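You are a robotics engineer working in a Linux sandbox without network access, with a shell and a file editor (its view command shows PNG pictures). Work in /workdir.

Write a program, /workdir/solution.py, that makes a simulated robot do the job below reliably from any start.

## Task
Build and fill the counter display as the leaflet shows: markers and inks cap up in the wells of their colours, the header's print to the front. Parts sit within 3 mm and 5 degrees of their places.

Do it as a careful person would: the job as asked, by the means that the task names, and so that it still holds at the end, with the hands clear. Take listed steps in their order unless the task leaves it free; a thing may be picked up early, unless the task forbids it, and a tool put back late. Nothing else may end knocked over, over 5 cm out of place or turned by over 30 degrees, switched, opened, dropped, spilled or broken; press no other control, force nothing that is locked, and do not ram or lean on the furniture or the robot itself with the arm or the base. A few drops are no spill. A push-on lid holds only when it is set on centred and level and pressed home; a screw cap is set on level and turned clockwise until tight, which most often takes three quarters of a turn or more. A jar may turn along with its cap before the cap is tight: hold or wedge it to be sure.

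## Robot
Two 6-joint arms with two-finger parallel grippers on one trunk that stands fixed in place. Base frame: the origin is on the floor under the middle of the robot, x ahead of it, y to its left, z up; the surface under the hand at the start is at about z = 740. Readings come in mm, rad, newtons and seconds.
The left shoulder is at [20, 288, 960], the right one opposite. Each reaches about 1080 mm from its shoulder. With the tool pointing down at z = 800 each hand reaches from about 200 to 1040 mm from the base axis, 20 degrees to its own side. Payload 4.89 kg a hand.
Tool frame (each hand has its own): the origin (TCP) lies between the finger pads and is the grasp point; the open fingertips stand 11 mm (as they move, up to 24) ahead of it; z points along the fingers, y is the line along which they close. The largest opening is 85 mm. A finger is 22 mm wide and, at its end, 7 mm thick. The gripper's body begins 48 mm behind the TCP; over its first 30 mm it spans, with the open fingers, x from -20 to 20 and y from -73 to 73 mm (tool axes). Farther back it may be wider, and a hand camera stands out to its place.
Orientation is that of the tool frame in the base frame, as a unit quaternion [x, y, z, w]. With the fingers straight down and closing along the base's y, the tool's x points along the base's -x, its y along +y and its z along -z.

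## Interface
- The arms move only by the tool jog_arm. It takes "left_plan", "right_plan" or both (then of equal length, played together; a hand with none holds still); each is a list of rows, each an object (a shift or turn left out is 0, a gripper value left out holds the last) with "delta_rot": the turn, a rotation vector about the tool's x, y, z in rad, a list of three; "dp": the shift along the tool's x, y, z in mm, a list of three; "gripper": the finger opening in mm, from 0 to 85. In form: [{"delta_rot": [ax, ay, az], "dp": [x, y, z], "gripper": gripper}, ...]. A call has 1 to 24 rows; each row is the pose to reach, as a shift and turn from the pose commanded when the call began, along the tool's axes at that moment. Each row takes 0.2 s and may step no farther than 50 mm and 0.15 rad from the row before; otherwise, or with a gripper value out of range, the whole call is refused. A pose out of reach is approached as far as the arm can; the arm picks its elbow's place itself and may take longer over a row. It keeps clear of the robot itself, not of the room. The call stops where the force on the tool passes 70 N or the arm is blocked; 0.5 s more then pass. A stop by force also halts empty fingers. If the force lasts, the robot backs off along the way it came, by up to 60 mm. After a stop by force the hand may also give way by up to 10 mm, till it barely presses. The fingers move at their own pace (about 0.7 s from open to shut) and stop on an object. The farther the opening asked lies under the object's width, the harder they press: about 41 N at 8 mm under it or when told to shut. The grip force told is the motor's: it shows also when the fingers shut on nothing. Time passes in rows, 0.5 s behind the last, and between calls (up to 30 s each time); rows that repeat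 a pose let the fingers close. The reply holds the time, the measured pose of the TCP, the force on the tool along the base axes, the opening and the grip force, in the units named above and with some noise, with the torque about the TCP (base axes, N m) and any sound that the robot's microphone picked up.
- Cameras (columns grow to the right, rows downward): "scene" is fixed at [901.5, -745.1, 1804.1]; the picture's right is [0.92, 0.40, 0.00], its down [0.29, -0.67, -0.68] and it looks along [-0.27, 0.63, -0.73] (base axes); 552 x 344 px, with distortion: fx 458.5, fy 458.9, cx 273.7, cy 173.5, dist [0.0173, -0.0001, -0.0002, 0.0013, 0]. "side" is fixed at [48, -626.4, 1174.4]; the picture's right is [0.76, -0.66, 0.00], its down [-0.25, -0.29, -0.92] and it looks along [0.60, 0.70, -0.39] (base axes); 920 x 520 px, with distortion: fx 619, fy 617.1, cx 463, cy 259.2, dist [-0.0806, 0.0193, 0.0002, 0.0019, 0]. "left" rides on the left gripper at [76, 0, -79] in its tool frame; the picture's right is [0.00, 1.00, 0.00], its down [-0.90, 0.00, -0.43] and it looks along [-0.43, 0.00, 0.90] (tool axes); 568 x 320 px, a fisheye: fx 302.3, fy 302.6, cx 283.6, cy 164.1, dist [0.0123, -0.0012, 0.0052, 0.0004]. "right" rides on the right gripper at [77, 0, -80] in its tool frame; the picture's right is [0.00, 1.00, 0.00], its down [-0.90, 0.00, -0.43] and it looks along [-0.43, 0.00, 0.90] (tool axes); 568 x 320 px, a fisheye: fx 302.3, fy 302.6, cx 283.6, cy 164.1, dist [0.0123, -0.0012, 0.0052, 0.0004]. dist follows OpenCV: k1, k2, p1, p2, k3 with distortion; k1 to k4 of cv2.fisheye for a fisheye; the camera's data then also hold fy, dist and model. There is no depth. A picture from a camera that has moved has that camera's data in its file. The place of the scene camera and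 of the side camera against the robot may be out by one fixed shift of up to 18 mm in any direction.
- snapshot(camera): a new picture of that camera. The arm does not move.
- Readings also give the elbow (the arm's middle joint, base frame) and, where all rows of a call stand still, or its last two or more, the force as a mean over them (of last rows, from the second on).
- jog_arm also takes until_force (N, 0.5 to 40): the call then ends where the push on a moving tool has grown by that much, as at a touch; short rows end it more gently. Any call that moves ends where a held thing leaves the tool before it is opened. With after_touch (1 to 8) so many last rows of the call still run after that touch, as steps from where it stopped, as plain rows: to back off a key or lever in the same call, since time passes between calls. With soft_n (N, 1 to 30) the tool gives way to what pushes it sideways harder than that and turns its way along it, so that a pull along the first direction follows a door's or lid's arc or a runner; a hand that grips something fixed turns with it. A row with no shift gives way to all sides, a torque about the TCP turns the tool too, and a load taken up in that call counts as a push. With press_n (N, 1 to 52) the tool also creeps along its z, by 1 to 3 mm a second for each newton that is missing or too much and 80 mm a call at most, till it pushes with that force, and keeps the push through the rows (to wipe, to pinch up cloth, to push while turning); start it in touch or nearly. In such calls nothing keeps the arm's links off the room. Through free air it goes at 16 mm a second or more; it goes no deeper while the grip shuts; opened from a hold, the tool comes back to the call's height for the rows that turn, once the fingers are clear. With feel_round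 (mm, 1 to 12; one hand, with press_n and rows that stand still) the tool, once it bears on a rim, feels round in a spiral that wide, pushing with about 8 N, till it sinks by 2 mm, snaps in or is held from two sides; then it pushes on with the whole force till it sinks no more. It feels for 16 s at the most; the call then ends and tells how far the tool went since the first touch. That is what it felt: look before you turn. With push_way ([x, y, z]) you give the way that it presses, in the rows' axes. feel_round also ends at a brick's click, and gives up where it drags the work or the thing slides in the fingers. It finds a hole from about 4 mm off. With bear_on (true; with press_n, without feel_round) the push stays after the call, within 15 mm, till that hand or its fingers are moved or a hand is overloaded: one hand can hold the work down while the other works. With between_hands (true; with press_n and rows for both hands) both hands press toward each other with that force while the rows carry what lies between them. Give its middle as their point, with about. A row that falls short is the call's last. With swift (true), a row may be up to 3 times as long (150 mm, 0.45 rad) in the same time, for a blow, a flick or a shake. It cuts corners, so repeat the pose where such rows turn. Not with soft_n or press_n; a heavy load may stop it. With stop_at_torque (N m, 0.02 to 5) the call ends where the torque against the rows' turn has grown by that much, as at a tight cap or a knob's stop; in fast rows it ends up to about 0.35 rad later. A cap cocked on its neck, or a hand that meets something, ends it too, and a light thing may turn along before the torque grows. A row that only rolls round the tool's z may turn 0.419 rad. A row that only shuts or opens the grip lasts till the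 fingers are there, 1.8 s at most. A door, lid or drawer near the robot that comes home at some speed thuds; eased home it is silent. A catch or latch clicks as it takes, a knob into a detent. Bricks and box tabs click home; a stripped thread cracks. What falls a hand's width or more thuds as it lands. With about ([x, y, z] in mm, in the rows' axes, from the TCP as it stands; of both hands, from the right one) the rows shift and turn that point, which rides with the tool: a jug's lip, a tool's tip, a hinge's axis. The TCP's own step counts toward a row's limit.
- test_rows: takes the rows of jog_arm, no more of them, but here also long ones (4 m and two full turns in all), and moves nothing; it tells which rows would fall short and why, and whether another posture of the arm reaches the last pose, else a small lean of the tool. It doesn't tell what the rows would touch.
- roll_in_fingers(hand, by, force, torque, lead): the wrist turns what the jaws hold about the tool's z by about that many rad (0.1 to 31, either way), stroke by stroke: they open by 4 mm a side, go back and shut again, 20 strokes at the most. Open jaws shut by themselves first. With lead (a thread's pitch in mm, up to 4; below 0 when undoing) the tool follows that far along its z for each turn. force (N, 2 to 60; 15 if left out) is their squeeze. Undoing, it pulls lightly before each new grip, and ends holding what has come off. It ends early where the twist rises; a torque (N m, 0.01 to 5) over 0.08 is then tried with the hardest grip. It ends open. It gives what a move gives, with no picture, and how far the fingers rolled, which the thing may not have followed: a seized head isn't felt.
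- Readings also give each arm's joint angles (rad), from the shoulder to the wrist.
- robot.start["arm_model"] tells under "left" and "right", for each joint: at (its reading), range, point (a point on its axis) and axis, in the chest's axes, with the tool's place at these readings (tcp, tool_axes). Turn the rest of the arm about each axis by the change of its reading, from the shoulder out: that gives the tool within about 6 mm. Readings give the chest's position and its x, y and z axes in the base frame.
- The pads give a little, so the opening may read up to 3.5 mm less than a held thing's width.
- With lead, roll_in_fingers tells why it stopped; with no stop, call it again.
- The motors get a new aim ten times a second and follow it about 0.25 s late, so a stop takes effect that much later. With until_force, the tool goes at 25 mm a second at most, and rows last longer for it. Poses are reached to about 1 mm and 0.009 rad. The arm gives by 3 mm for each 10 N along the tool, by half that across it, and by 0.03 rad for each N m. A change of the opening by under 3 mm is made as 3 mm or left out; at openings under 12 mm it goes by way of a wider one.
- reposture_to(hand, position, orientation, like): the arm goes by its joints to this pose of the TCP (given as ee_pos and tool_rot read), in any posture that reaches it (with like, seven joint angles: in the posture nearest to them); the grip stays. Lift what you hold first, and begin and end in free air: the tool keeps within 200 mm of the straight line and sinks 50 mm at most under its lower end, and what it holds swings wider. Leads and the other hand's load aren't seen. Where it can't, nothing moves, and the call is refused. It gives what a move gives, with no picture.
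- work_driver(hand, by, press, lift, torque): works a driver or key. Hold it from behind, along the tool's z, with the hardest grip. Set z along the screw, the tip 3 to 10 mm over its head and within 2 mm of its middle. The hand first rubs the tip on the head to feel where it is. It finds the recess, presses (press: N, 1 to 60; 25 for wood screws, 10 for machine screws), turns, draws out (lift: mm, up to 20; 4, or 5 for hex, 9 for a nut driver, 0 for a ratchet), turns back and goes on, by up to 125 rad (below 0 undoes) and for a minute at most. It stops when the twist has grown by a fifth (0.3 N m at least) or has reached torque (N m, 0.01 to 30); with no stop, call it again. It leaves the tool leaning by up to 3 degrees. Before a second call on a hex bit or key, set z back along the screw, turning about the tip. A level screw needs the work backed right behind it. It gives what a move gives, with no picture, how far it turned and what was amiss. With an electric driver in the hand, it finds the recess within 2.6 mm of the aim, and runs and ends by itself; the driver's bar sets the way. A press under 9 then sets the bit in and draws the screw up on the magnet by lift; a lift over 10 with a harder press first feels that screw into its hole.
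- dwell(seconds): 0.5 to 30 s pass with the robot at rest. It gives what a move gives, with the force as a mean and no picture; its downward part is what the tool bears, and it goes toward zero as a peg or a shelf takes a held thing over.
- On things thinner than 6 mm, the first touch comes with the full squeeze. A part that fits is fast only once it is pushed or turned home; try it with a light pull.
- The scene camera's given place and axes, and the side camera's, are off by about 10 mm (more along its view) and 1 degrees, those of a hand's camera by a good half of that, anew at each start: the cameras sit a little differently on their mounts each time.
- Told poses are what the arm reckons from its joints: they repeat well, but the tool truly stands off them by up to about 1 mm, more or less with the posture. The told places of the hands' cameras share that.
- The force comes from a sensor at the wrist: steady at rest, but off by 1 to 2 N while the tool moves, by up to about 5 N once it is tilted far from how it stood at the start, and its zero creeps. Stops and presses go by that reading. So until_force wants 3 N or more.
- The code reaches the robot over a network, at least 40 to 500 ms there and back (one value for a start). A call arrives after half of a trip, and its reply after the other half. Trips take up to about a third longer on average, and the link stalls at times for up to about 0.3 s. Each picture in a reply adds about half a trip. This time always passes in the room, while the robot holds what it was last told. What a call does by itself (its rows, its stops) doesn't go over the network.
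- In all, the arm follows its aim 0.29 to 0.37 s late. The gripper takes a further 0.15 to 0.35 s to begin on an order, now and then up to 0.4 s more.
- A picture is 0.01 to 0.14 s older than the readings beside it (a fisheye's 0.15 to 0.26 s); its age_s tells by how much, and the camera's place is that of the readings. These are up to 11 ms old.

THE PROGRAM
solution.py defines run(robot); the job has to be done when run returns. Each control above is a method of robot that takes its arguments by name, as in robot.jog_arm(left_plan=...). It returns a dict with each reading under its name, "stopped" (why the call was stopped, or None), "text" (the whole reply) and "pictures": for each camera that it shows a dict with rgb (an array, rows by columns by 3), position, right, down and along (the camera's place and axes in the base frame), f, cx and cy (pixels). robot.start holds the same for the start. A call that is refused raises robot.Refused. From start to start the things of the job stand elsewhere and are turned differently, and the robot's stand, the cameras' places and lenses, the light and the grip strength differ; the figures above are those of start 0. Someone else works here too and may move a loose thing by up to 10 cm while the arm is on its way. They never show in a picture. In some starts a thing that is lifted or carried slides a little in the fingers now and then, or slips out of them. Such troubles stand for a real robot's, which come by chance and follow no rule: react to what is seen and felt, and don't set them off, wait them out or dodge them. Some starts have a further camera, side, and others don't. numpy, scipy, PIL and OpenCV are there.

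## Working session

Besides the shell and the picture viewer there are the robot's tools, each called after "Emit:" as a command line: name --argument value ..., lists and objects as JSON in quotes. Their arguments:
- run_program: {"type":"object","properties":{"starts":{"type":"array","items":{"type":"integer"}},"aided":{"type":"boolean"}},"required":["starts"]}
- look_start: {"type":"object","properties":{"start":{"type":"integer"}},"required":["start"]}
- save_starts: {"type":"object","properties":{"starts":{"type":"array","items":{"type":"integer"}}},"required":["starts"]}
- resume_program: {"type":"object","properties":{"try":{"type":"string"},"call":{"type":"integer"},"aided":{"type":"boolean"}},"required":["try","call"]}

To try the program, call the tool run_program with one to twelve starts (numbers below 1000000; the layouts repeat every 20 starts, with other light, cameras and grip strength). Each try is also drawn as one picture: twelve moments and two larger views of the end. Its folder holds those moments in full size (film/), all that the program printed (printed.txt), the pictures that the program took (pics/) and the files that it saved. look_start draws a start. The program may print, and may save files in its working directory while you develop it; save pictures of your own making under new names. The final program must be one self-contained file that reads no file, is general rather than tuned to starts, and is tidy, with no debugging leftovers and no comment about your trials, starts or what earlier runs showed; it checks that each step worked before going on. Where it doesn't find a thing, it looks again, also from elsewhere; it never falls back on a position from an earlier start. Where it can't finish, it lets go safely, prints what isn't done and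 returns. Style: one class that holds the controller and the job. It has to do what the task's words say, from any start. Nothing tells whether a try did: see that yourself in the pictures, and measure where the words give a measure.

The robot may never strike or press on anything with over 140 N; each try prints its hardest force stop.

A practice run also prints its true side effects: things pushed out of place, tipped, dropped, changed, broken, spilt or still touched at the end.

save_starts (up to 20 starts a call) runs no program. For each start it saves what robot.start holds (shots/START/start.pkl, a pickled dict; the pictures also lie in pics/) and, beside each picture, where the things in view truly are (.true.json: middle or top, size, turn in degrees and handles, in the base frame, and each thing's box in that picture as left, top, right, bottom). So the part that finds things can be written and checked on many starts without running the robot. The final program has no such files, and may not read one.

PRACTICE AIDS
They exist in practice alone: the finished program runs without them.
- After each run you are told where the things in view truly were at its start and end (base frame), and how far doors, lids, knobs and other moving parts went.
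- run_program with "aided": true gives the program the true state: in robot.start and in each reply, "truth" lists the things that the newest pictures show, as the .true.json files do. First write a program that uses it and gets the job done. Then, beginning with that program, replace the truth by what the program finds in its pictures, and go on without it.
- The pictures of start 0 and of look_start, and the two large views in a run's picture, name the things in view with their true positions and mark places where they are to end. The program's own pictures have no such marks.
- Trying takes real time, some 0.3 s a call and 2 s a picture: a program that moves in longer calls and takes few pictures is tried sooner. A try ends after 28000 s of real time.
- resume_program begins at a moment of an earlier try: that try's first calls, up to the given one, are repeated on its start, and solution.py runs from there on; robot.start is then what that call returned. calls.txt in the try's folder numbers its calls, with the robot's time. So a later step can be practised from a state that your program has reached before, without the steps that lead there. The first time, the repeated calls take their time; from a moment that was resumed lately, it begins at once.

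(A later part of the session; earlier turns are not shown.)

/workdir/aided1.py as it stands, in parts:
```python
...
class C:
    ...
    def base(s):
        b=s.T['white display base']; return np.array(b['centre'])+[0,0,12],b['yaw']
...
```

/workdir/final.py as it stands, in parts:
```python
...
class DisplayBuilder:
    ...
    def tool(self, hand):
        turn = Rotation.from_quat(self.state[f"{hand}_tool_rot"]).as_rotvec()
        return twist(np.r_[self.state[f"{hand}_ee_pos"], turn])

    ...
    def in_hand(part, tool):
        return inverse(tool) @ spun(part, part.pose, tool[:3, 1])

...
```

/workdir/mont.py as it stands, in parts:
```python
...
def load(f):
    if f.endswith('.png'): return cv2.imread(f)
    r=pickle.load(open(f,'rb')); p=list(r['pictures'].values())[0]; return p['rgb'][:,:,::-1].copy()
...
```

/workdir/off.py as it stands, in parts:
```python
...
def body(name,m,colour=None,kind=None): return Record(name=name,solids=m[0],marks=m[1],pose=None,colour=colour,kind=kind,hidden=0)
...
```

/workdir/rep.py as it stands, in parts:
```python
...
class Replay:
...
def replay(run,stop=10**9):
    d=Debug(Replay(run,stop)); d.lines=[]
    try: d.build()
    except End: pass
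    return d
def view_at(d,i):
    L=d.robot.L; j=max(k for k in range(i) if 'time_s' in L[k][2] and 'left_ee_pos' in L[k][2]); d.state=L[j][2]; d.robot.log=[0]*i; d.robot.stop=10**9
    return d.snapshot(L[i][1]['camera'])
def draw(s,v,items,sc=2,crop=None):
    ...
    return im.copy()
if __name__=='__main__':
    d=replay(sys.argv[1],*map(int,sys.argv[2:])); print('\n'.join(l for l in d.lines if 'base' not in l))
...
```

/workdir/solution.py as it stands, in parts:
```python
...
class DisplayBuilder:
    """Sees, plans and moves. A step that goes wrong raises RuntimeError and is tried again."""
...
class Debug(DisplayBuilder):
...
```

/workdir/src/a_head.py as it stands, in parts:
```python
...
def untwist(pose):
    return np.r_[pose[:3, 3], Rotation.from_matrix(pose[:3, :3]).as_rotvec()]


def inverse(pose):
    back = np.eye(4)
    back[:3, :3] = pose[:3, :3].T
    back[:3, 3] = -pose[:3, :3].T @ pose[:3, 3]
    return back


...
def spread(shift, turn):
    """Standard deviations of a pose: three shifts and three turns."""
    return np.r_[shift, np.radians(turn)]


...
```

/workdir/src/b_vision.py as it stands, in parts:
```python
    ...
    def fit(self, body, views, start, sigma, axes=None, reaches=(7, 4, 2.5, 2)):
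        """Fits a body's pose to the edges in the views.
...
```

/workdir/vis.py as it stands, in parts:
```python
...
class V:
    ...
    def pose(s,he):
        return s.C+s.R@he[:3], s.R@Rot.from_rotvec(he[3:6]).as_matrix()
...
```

```bash
cd /workdir && sed -n '/INSTALL first/,$p' runs/010_start17/trace.txt | uniq | cut -c1-130 | head -40; sed -n '72,110p' runs/010_start17/calls.txt | cut -c1-200
```

```text
[66 103s] INSTALL first cheek
[68 103s]   grasp [569. 396. 800.  -0. -10.   0.] 0.1
[72 120s]    follow first cheek 1 0.97 31 err [-1.   0.4 -0.1] tilt 0.1/0
[77 135s]    follow first cheek 1 0.92 97 err [-1.4  0.4 -0.3] tilt 0.3/0
[79 139s]    follow first cheek 1 0.84 86 err [-1.4  0.6 -0.2] tilt 0.0/0
[83 145s]    measure_grip first cheek 2 0.88 92 err [-1.8  0.5 -2.7] tilt 3.8/0
[83 145s]    slide 2.3 [ 8.8 -0.4 57.9]
[87 153s]    base left 1.0 287 [571.2  40.9 740. ] 115.1
[87 153s]    measure_grip first cheek 2 0.8 83 err [-1.   1.1 -2. ] tilt 0.9/4
[87 153s]    slide -1.5 [ 7.9 -0.6 56.5]
[95 171s]    base left 1.0 590 [571.1  41.  739.5] 115.1
[95 171s]    measure_grip first cheek 2 0.76 81 err [-0.8  1.6 -1.9] tilt 0.4/5
[95 171s]    slide 0.9 [ 8.5 -1.1 57.4]
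[96 174s]   touch [ 0.6 -0.7 13.6] [0.6, 0.3, 0.5] 
[97 174s]    base left 1.0 628 [571.   41.2 739.5] 115.1
[97 174s]    measure_grip first cheek NONE 0.33 20 True err [-1.1  1.8 -1.9] tilt 0.3/4
[97 174s]    slide 0.0 [ 8.5 -1.1 57.4]
[99 177s]    base left 0.0 0 [571.   41.2 740. ] 115.1
[106 192s]    base right 0.0 0 [ 631.2 -353.8  740. ] -50.0
[106 192s]    base right 0.0 0 [ 631.2 -356.2  740. ] -55.0
[106 192s]    base right 0.0 0 [ 606.2 -368.8  740. ] 130.0
[106 192s]    base right 0.0 0 [ 663.8 -316.2  740. ] -45.0
[109 197s]    base right 0.0 0 [ 601.2 -283.8  740. ] 135.0
[109 197s]    base right 0.0 0 [ 648.8 -226.2  740. ] -45.0
[109 197s]    base right 0.0 0 [ 653.8 -228.8  740. ] -50.0
[109 197s]    base right 0.0 0 [ 601.2 -283.8  740. ] 130.0
[112 202s]    base right 0.0 0 [ 531.2 -291.2  740. ] 85.0
[112 202s]    base right 0.0 0 [ 433.8 -371.2  740. ] 90.0
[112 202s]    base right 0.0 0 [ 606.2 -203.8  740. ] -90.0
[112 202s]    base right 0.0 0 [618.8 358.8 740. ] 50.0
[115 206s]    base right 0.0 0 [ 538.8 -296.2  740. ] 95.0
[115 206s]    base right 0.0 0 [ 586.2 -303.8  740. ] 0.0
[115 206s]    base right 0.0 0 [ 583.8 -306.2  740. ] 5.0
[115 206s]    base right 0.0 0 [ 581.2 -286.2  740. ] -170.0
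[118 211s]    base right 0.14 12 [ 574.  -342.6  751.5] -78.0
[118 211s]    base right 0.0 0 [ 613.8 -291.2  740. ] -85.0
[118 211s]    base right 0.0 0 [ 536.2 -288.8  740. ] 95.0
[118 211s]    base right 0.0 0 [ 583.8 -368.8  740. ] 5.0
[121 216s]    base right 0.0 0 [ 406.2 -348.8  740. ] 60.0
[121 216s]    base right 0.0 0 [ 406.2 -348.8  740. ] 65.0
72 121.8 s jog_arm
73 127.0 s jog_arm
74 132.2 s jog_arm
75 135.0 s jog_arm
76 135.3 s snapshot
77 138.8 s jog_arm
78 139.1 s snapshot
79 141.6 s jog_arm
80 142.8 s jog_arm
81 145.2 s jog_arm
82 145.5 s snapshot
83 146.1 s test_rows
84 149.2 s jog_arm
85 152.6 s jog_arm
86 152.9 s snapshot
87 154.6 s jog_arm
88 156.1 s jog_arm
89 157.5 s jog_arm
90 158.9 s jog_arm
91 164.1 s jog_arm
92 169.3 s jog_arm
93 171.1 s jog_arm
94 171.4 s snapshot
95 174.5 s jog_arm
96 174.9 s snapshot
97 177.2 s jog_arm
98 177.5 s snapshot
99 180.8 s jog_arm
100 183.3 s jog_arm
101 187.1 s jog_arm
102 187.5 s test_rows
103 190.7 s jog_arm
104 192.2 s jog_arm
105 192.5 s snapshot
106 194.2 s test_rows
107 196.7 s jog_arm
108 197.0 s snapshot
109 198.6 s test_rows
110 202.0 s jog_arm
```

View /workdir/runs/010_start17/film.png

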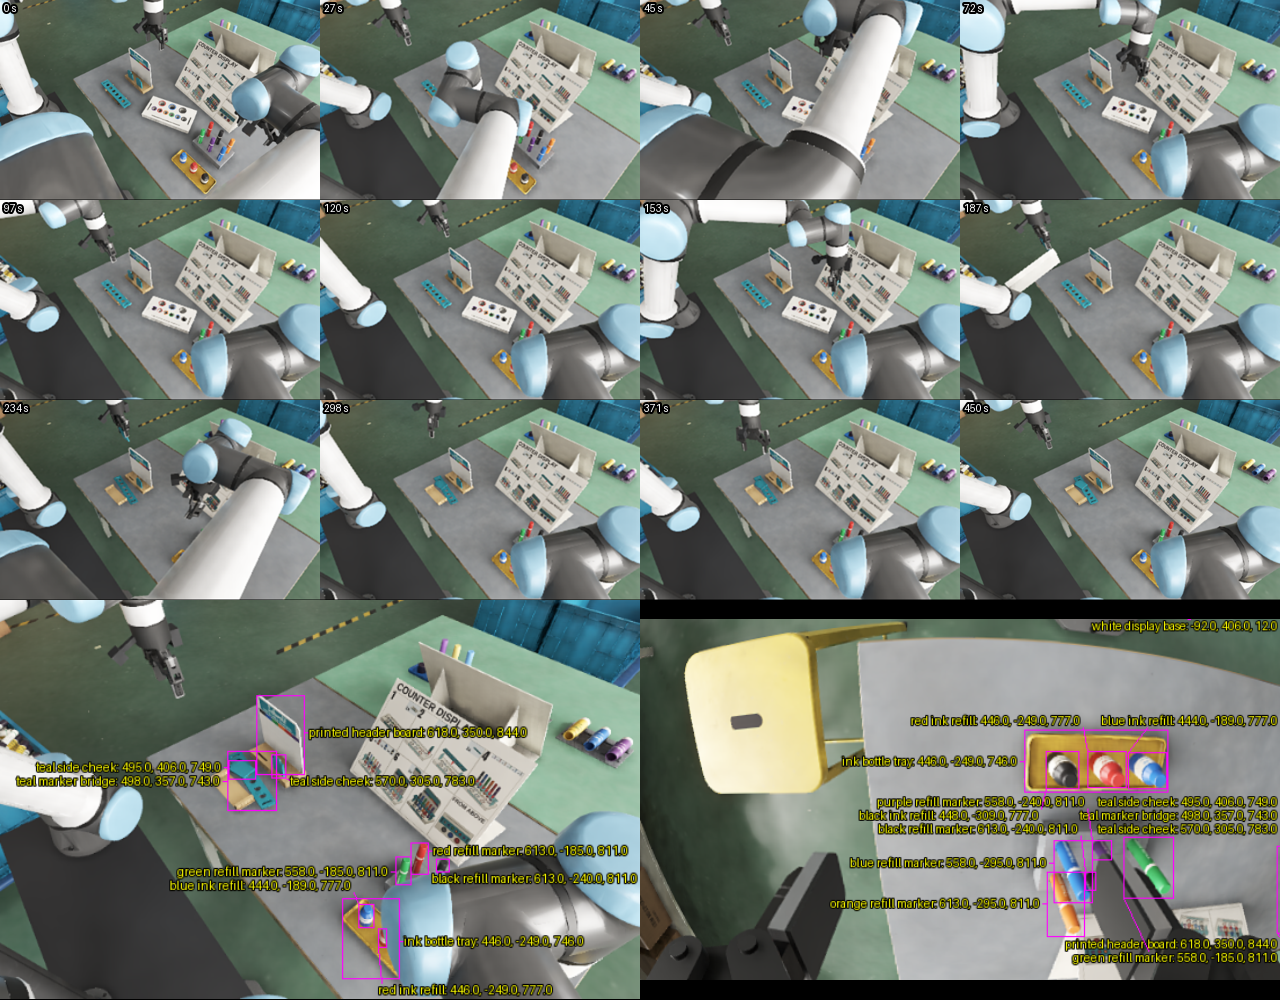

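```bash
cd /workdir && cat > t1.py <<'E'
from rep import *
d=replay('010_start17',81); p=d.parts[0]; ih=d.load.in_hand.copy(); print(untwist(ih))
v=view_at(d,82); T=d.tool('left'); ims=[draw(d,v,[(p,T@ih)],3,(184,0,384,200))]
for sg in (spread((1.5,.8,3),(.4,2,.5)),spread((1.5,.8,3),(.4,.4,.5))):
    r=d.fit(p,[v],T@ih,sg,T); print(r.share,r.count,untwist(inverse(T)@r.pose@inverse(ih))*[1,1,1,57,57,57]); ims.append(draw(d,v,[(p,r.pose)],3,(184,0,384,200)))
cv2.imwrite('m.png',np.hstack(ims))
E
python t1.py; grep -v "base " runs/010_start9/trace.txt | sed -n '/INSTALL first/,$p' | grep -E "measure_grip|slide|touch|DONE" | cut -c1-110 | head -70
```

```text
replay ends at 81 jog_arm
[10.36  0.17 55.31  2.14 -2.12 -0.2 ]
0.82 82 [ 0.23 -0.45  0.05  0.02 -0.42 -0.36]
0.81 81 [-0.04 -0.45 -0.    0.02 -0.06 -0.39]
[84 122s]    measure_grip first cheek 2 0.79 92 err [-1.6 -0.9  0.3] tilt 0.7/0
[84 122s]    slide -0.9 [ 9.2 -1.1 54.6]
[88 128s]    measure_grip first cheek 2 0.69 80 err [-0.8  1.4  0.7] tilt 1.4/0
[88 128s]    measure_grip first cheek 33 0.69 80 err [-0.8  1.4  0.7] tilt 1.4/0
[88 128s]    slide 0.2 [ 7.9 -0.7 55.1]
[92 136s]    measure_grip first cheek 2 0.7 81 err [-1.4  0.9  0.2] tilt 1.0/1
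[92 136s]    slide 0.1 [ 8.1 -1.  55.2]
[94 140s]   touch [-0.   0.2  5.4] [-1.2, 0.5, -0.4] 
[98 144s] DONE first cheek 1 [0.  0.2 0.2] [-0.114 -0.627]
[117 172s]    measure_grip second cheek 2 0.86 101 err [-1.9 -0.7  0.3] tilt 0.7/0
[117 172s]    slide -0.2 [10.1 -0.3 54.8]
[121 178s]    measure_grip second cheek NONE 0.39 45 True err [-1.   1.6  0.2] tilt 0.3/1
[121 178s]    measure_grip second cheek NONE 0.39 45 True err [-1.   1.6  0.2] tilt 0.3/1
[121 178s]    slide 0.0 [10.1 -0.3 54.8]
[125 187s]    measure_grip second cheek NONE 0.37 43 True err [-1.1  1.4  0.5] tilt 0.3/1
[125 187s]    measure_grip second cheek NONE 0.37 43 True err [-1.1  1.4  0.5] tilt 0.3/1
[125 187s]    slide 0.0 [10.1 -0.3 54.8]
[126 190s]   touch [ 0.7  0.1 21.1] [-0.8, 1.2, -0.8] 
[139 212s]    measure_grip second cheek 2 0.59 73 err [-0.7  0.6  0.4] tilt 0.5/1
[139 212s]    measure_grip second cheek 33 0.59 73 err [-0.7  0.6  0.4] tilt 0.5/1
[139 212s]    slide -0.1 [ 9.4 -0.6 54.8]
[145 228s]    measure_grip second cheek NONE 0.38 45 True err [-1.   0.8  0.9] tilt 0.1/1
[145 228s]    measure_grip second cheek NONE 0.38 45 True err [-1.   0.8  0.9] tilt 0.1/1
[145 228s]    slide 0.0 [ 9.4 -0.6 54.8]
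[147 233s]   touch [0.1 0.4 5.5] [-1.1, 0.6, -0.1] 
[151 237s] DONE second cheek 2 [-0.1  0.1 -0.3] [ 0.114 -0.456]
[166 254s]    measure_grip bridge 2 0.66 245 err [-1.3 -1.1 -0.2] tilt 0.1/0
[166 254s]    measure_grip bridge 33 0.66 245 err [-1.3 -1.1 -0.2] tilt 0.1/0
[166 254s]    slide 0.0 [-0.7 -0.9 11.1]
[170 259s]    measure_grip bridge 2 0.64 246 err [-1.2  0.2 -0.1] tilt 0.3/0
[170 259s]    measure_grip bridge 33 0.66 252 err [-1.2  0.3 -0.1] tilt 0.3/0
[170 259s]    slide 3.1 [-0.4 -0.7 14.2]
[173 265s]    measure_grip bridge 2 0.63 240 err [-1.  -0.1 -1.1] tilt 0.7/0
[173 265s]    measure_grip bridge 33 0.66 250 err [-1.  -0.  -1.1] tilt 0.7/0
[173 265s]    slide 0.3 [-0.3 -0.7 14.6]
[176 271s]   touch [-0.4  0.1  4.8] [0.5, 0.5, 0.1] 
[180 275s] DONE bridge 1 [-0.5  0.4 -0.4] [-0.057 -0.285]
[201 308s]    measure_grip black marker 2 0.63 99 err [-1.8  0.9 -1.2] tilt 3.0/1
[201 308s]    measure_grip black marker 33 0.66 105 err [-1.3  1.3 -2.7] tilt 3.4/1
[201 308s]    slide 2.0 [  4.3   1.2 116.9]
[205 313s]    measure_grip black marker 2 0.72 100 err [-0.3  2.  -2.1] tilt 2.9/3
[205 313s]    slide -0.5 [ -0.6   0.6 116.7]
[208 319s]    measure_grip black marker 2 0.72 110 err [-0.1  1.5 -1.4] tilt 0.4/1
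[208 319s]    slide -0.6 [ -0.8   1.  116.1]
[212 330s]   touch [0.6 0.7 3.8] [0.2, -0.3, 0.7] 
[216 334s] DONE black marker 1 [ 0.2 -0.  -1. ] [-0.057  0.057]
[234 356s]    measure_grip blue marker 2 0.87 104 err [-0.3  0.6 -0.8] tilt 0.1/0
[234 356s]    slide -0.3 [  0.1   0.9 116. ]
[238 362s]    measure_grip blue marker 2 0.61 93 err [-1.1  1.4 -0.2] tilt 0.5/0
[238 362s]    measure_grip blue marker 33 0.61 93 err [-1.1  1.4 -0.2] tilt 0.5/0
[238 362s]    slide 0.2 [ -1.1   2.2 116.2]
[241 369s]    measure_grip blue marker 2 0.55 82 err [-0.9  1.8 -0.7] tilt 0.6/1
[241 369s]    measure_grip blue marker 33 0.55 82 err [-0.9  1.8 -0.7] tilt 0.6/1
[241 369s]    slide 0.2 [ -1.2   2.3 116.4]
[244 381s]   touch [-0.1  0.   4.4] [0.2, 0.1, 0.4] 
[248 385s] DONE blue marker 1 [ 0.1  0.1 -1.5] [-0.057 -0.285]
[263 402s]    measure_grip green marker 2 0.71 105 err [-0.9  1.7 -0.4] tilt 0.6/1
[263 402s]    slide 0.5 [  1.1   0.5 116.5]
[267 407s]    measure_grip green marker 2 0.6 95 err [-1.2  1.8 -1.3] tilt 0.2/0
[267 407s]    measure_grip green marker 33 0.6 95 err [-1.2  1.8 -1.3] tilt 0.2/0
[267 407s]    slide 0.5 [  1.1   0.8 117. ]
[271 415s]    measure_grip green marker 2 0.62 92 err [-0.4  1.5 -0.9] tilt 0.5/0
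[271 415s]    measure_grip green marker 33 0.62 92 err [-0.4  1.5 -0.9] tilt 0.5/0
[271 415s]    slide -0.1 [  0.1   0.7 116.9]
[277 429s]   touch [ 0.7 -0.   4.3] [-0.2, -0.9, 1.1] 
[281 433s] DONE green marker 1 [ 0.1 -0.1 -0.9] [-0.114 -0.285]
[298 454s]    measure_grip orange marker 2 0.82 113 err [-0.3  1.4 -0.9] tilt 0.3/0
[298 454s]    slide 1.1 [ -1.1   0.4 117.3]
[302 459s]    measure_grip orange marker 2 0.69 108 err [-0.7  1.9 -1.4] tilt 0.1/0
[302 459s]    measure_grip orange marker 33 0.69 108 err [-0.7  1.9 -1.4] tilt 0.1/0
```

View /workdir/m.png

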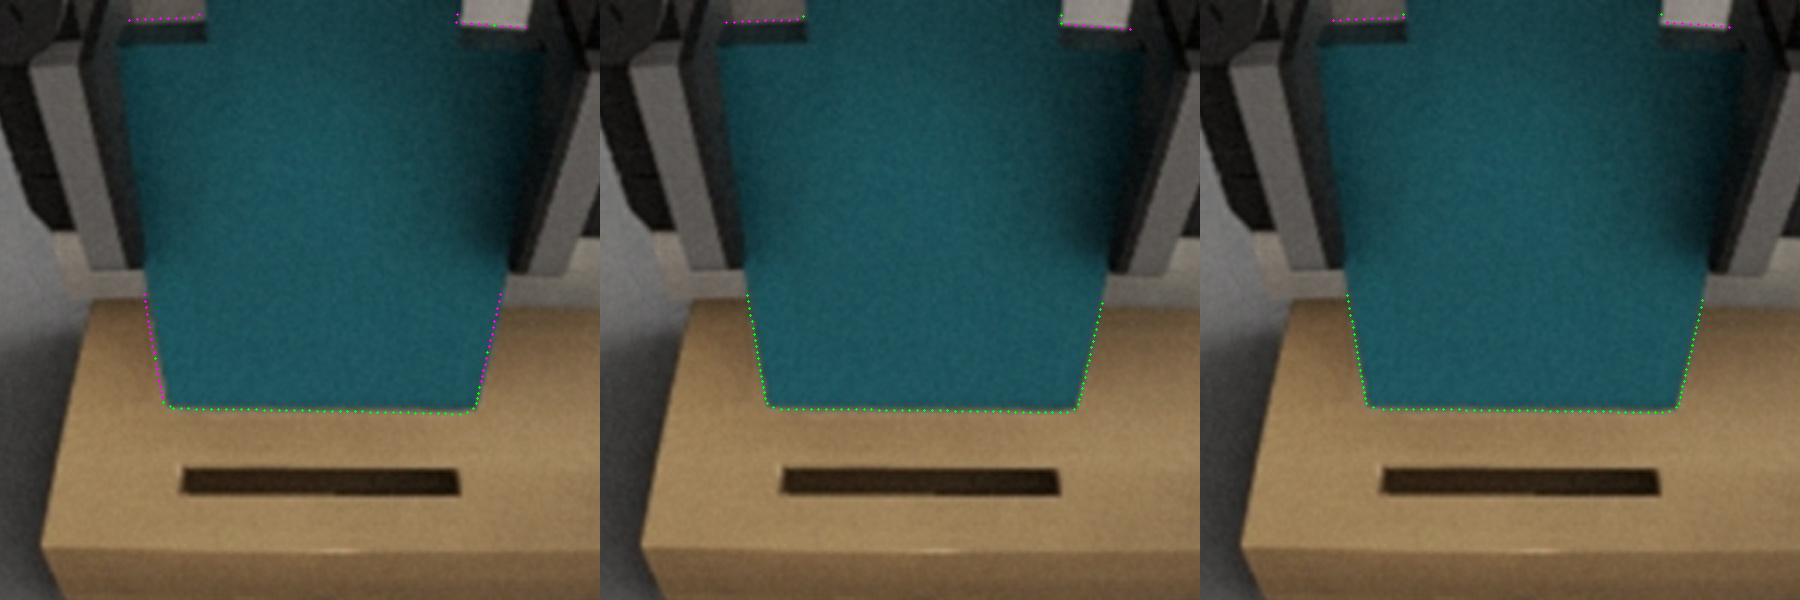

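```bash
cd /workdir && sed -n '/INSTALL purple/,$p' runs/010_start9/trace.txt | grep -v "base " | grep -E "follow|NONE|touch|DONE|INSTALL|grasp|header" | cut -c1-110 | head -64
cat > snapfit.py <<'E'
"""Replays a try with the code it ran and stores every near fit (view, scene, start) for offline tuning."""
import sys,pickle,copy,importlib.util,cv2,numpy as np
run=sys.argv[1]
spec=importlib.util.spec_from_file_location('dev',f'runs/{run}/solution.py'); m=importlib.util.module_from_spec(spec); sys.modules['dev']=m; spec.loader.exec_module(m)
import rep
out=[]
orig=m.Debug.best_fit
def best_fit(s,body,views,starts,sigma,axes=None):
    who=sys._getframe(1).f_code.co_name
    r=m.DisplayBuilder.best_fit(s,body,views,starts,sigma,axes)
    if who!='search' and len(starts)<3:
        out.append(dict(who=who,n=len(s.robot.log),name=body.name,hidden=body.hidden,start=starts[0],result=r and r.pose,axes=axes,base=s.base.pose,poses=[p.pose for p in s.parts],tint=s.tint,mount=s.mount,truth=s.robot.truth,poses_v=[v.pose for v in views],hands=[v.hand for v in views],in_hand=s.load and s.load.in_hand))
    return r
m.Debug.best_fit=best_fit
d=rep.replay(run); pickle.dump(out,open(f'runs/{run}/fits.pkl','wb')); print(len(out))
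E
python snapfit.py 010_start9 | tail -2
cat > fitlib.py <<'E'
from rep import *
def load(run):
    F=pickle.load(open(f'runs/{run}/fits.pkl','rb')); d=Debug(Replay(run)); return d,F
def setup(d,f):
    d.tint=f['tint']; d.mount=f['mount']; d.base.pose=f['base']
    for p,q in zip(d.parts,f['poses']): p.pose=q
    p=[p for p in d.parts if p.name==f['name']][0]; p.hidden=f['hidden']; L=d.robot.L; V=[]
    for h,P in zip(f['hands'],f['poses_v']):
        v=view_at(d,max(i for i in range(f['n']) if L[i][0]=='snapshot' and L[i][1]['camera']==h)); v.pose=P; V.append(v)
    d.robot.truth=f['truth']; return p,V
def show(run,ns,cols=4,sc=2,crop=(164,0,404,250),which='result'):
    d,F=load(run); ims=[]
    for n in ns:
        f=[f for f in F if f['n']==n][0]; p,V=setup(d,f); pose=f[which] if f[which] is not None else f['start']
        im=draw(d,V[-1],[(p,pose)],sc,crop); cv2.putText(im,f"{n} {f['who']}",(5,im.shape[0]-8),0,0.6,(0,255,255),2); ims.append(im)
    while len(ims)%cols: ims.append(ims[0]*0)
    cv2.imwrite('m.png',np.vstack([np.hstack(ims[i:i+cols]) for i in range(0,len(ims),cols)]))
if __name__=='__main__': show(sys.argv[1],list(map(int,sys.argv[2:])))
E
```

```text
[348 531s] INSTALL purple marker
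[350 531s]   grasp [ 506. -239.  860.    0.   -0.   -1.] 0.3
[353 536s]    follow purple marker 1 0.68 48 err [-0.4  0.9  0.4] tilt 0.5/0
[359 544s]    follow purple marker 1 0.63 76 err [0.3 1.  0.1] tilt 0.8/0
[362 548s]    follow purple marker NONE 0.41 74 True err [0.3 1.  0.1] tilt 0.8/0
[375 563s]    confirm purple marker NONE 0.0 0 False err [-71.4 354.4   2.2] tilt 0.0/0
[377 563s]   grasp [ 506. -239.  860.    0.   -1.   -0.] 0.4
[381 569s]    follow purple marker 1 0.7 23 err [-0.   1.1  0.2] tilt 0.3/0
[385 579s]    follow purple marker 1 0.66 80 err [0.2 0.9 0.1] tilt 0.9/0
[387 582s]    follow purple marker NONE 0.39 71 True err [0.2 0.9 0.1] tilt 0.9/0
[400 597s]    confirm purple marker NONE 0.0 0 False err [-71.3 354.4   2.2] tilt 0.0/0
[402 597s]   grasp [ 506. -239.  860.    0.    0.   -1.] 0.3
[406 603s]    follow purple marker 1 0.64 21 err [-1.   0.7  0.4] tilt 0.7/0
[410 613s]    follow purple marker 1 0.57 69 err [-0.1  1.1  0.1] tilt 0.4/0
[416 620s]    follow purple marker 1 0.43 78 err [0.3 1.  0. ] tilt 0.6/0
[433 651s]   notouch [0.5 0.6 4. ] [-0.3, -0.4, 6.6] 
[437 656s] DONE purple marker 1 [ 0.2 -0.4 -0.9] [ 0.285 -0.057]
[437 656s] INSTALL black ink
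[439 656s]   grasp [ 406. -324.  796.  -25.  -15.   -0.] 1.0
[444 664s]    follow black ink 1 0.65 63 err [-1.2  0.9  0.3] tilt 0.5/0
[448 672s]    follow black ink 1 0.76 125 err [-0.4  1.5  0.1] tilt 0.6/0
[452 677s]    follow black ink 1 0.77 179 err [-0.9  1.4  0.2] tilt 0.5/0
[473 710s]   touch [ 0.1 -0.1  5.8] [0.5, -1.5, 1.6] 
[477 714s] DONE black ink 1 [-0.1  0.4  0.3] [-0.057  0.   ]
[477 714s] INSTALL blue ink
[479 714s]   grasp [ 360. -213.  796.    5.  -15.    1.] 0.9
[482 722s]    follow blue ink 1 0.84 83 err [-1.1  1.2  0. ] tilt 0.3/0
[485 728s]    follow blue ink 1 0.89 149 err [-1.3  1.1 -0.1] tilt 0.2/0
[487 730s]    follow blue ink 1 0.7 163 err [-1.4  0.9  0.2] tilt 0.3/0
[506 763s]   touch [ 0.3 -0.4  5.6] [0.8, -1.7, 1.1] 
[510 767s] DONE blue ink 1 [-0.2  0.   0.1] [-0.228 -0.57 ]
[510 767s] INSTALL red ink
[512 767s]   grasp [ 383. -268.  796.    5.  -15.    0.] 0.8
[516 776s]    follow red ink 1 0.72 72 err [-1.5  1.   0.1] tilt 0.1/0
[519 782s]    follow red ink 1 0.75 124 err [-1.2  0.6 -0. ] tilt 0.3/0
[525 789s]    follow red ink 1 0.69 160 err [-1.2  0.7  0.1] tilt 0.3/0
[542 819s]   touch [0.4 0.  5.6] [-0.2, -1.6, 1.1] 
[546 823s] DONE red ink 1 [0.4 0.1 0.3] [-0.114 -0.513]
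[546 823s] INSTALL header
[553 832s]   grasp [566. 348. 926.  90.  -0.  -1.] 0.2
[557 839s]    follow header 1 1.0 137 err [-0.5 -2.3 -0.3] tilt 1.0/1
[561 846s]    follow header 1 1.0 228 err [-0.2 -1.9 -0.1] tilt 0.9/1
[567 854s]    follow header 1 1.0 153 err [-0.1 -1.4  0.2] tilt 0.9/1
[571 858s]    measure_grip header 2 1.0 118 err [ 0.  -2.1 -0.4] tilt 0.9/1
[575 863s]   touch [ 0.4 -0.3 17.3] [0.0, -1.6, 1.4] 
[609 885s]    confirm header NONE 0.17 13 True err [-197.4 -303.9   -7.3] tilt 0.0/6
[609 885s]    search header 40 0.83 647 err [-0.7 -1.2  0.6] tilt 6.8/6
[609 885s]    search header 40 0.83 646 err [-0.8 -1.2  0.7] tilt 6.8/6
[609 885s]    search header 40 0.64 503 err [-7.5 -3.4 11.3] tilt 9.5/6
[609 885s]    search header 30 0.45 358 err [-14.8  -4.6  22. ] tilt 7.5/6
[613 885s]   grasp [564. 337. 935.  90.  -6.  -2.] 0.2
[617 903s]    follow header 1 1.0 166 err [-1.4 -4.4  0.6] tilt 6.9/6
[622 911s]    follow header 1 1.0 237 err [-1.  -4.8  0.6] tilt 6.8/6
[627 918s]    follow header 1 1.0 155 err [-1.1 -5.2  0.8] tilt 6.7/6
[631 922s]    measure_grip header 2 1.0 120 err [-1.1 -5.5 -0. ] tilt 6.1/6
[671 952s]    confirm header NONE 0.22 16 True err [-196.8 -302.7   -7.3] tilt 0.0/6
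[671 952s]    search header 40 0.82 630 err [ 0.2 -0.8 -0.1] tilt 6.6/6
[671 952s]    search header 40 0.82 632 err [ 0.1 -0.8 -0. ] tilt 6.6/6
[671 952s]    search header 40 0.62 484 err [-7.   0.4 11.7] tilt 9.2/6
[675 952s]   grasp [565. 336. 934.  90.  -6.  -2.] 0.2
[679 970s]    follow header 1 1.0 166 err [-1.1 -2.7 -0.1] tilt 6.7/6
[683 977s]    follow header 1 1.0 234 err [-0.9 -3.6  0.1] tilt 6.5/6
[685 980s]    follow header 1 1.0 158 err [-1.  -4.1  0.3] tilt 6.4/6
[689 985s]    measure_grip header 2 1.0 122 err [-0.6 -5.3 -1.8] tilt 5.9/7
Not done: header
108
```

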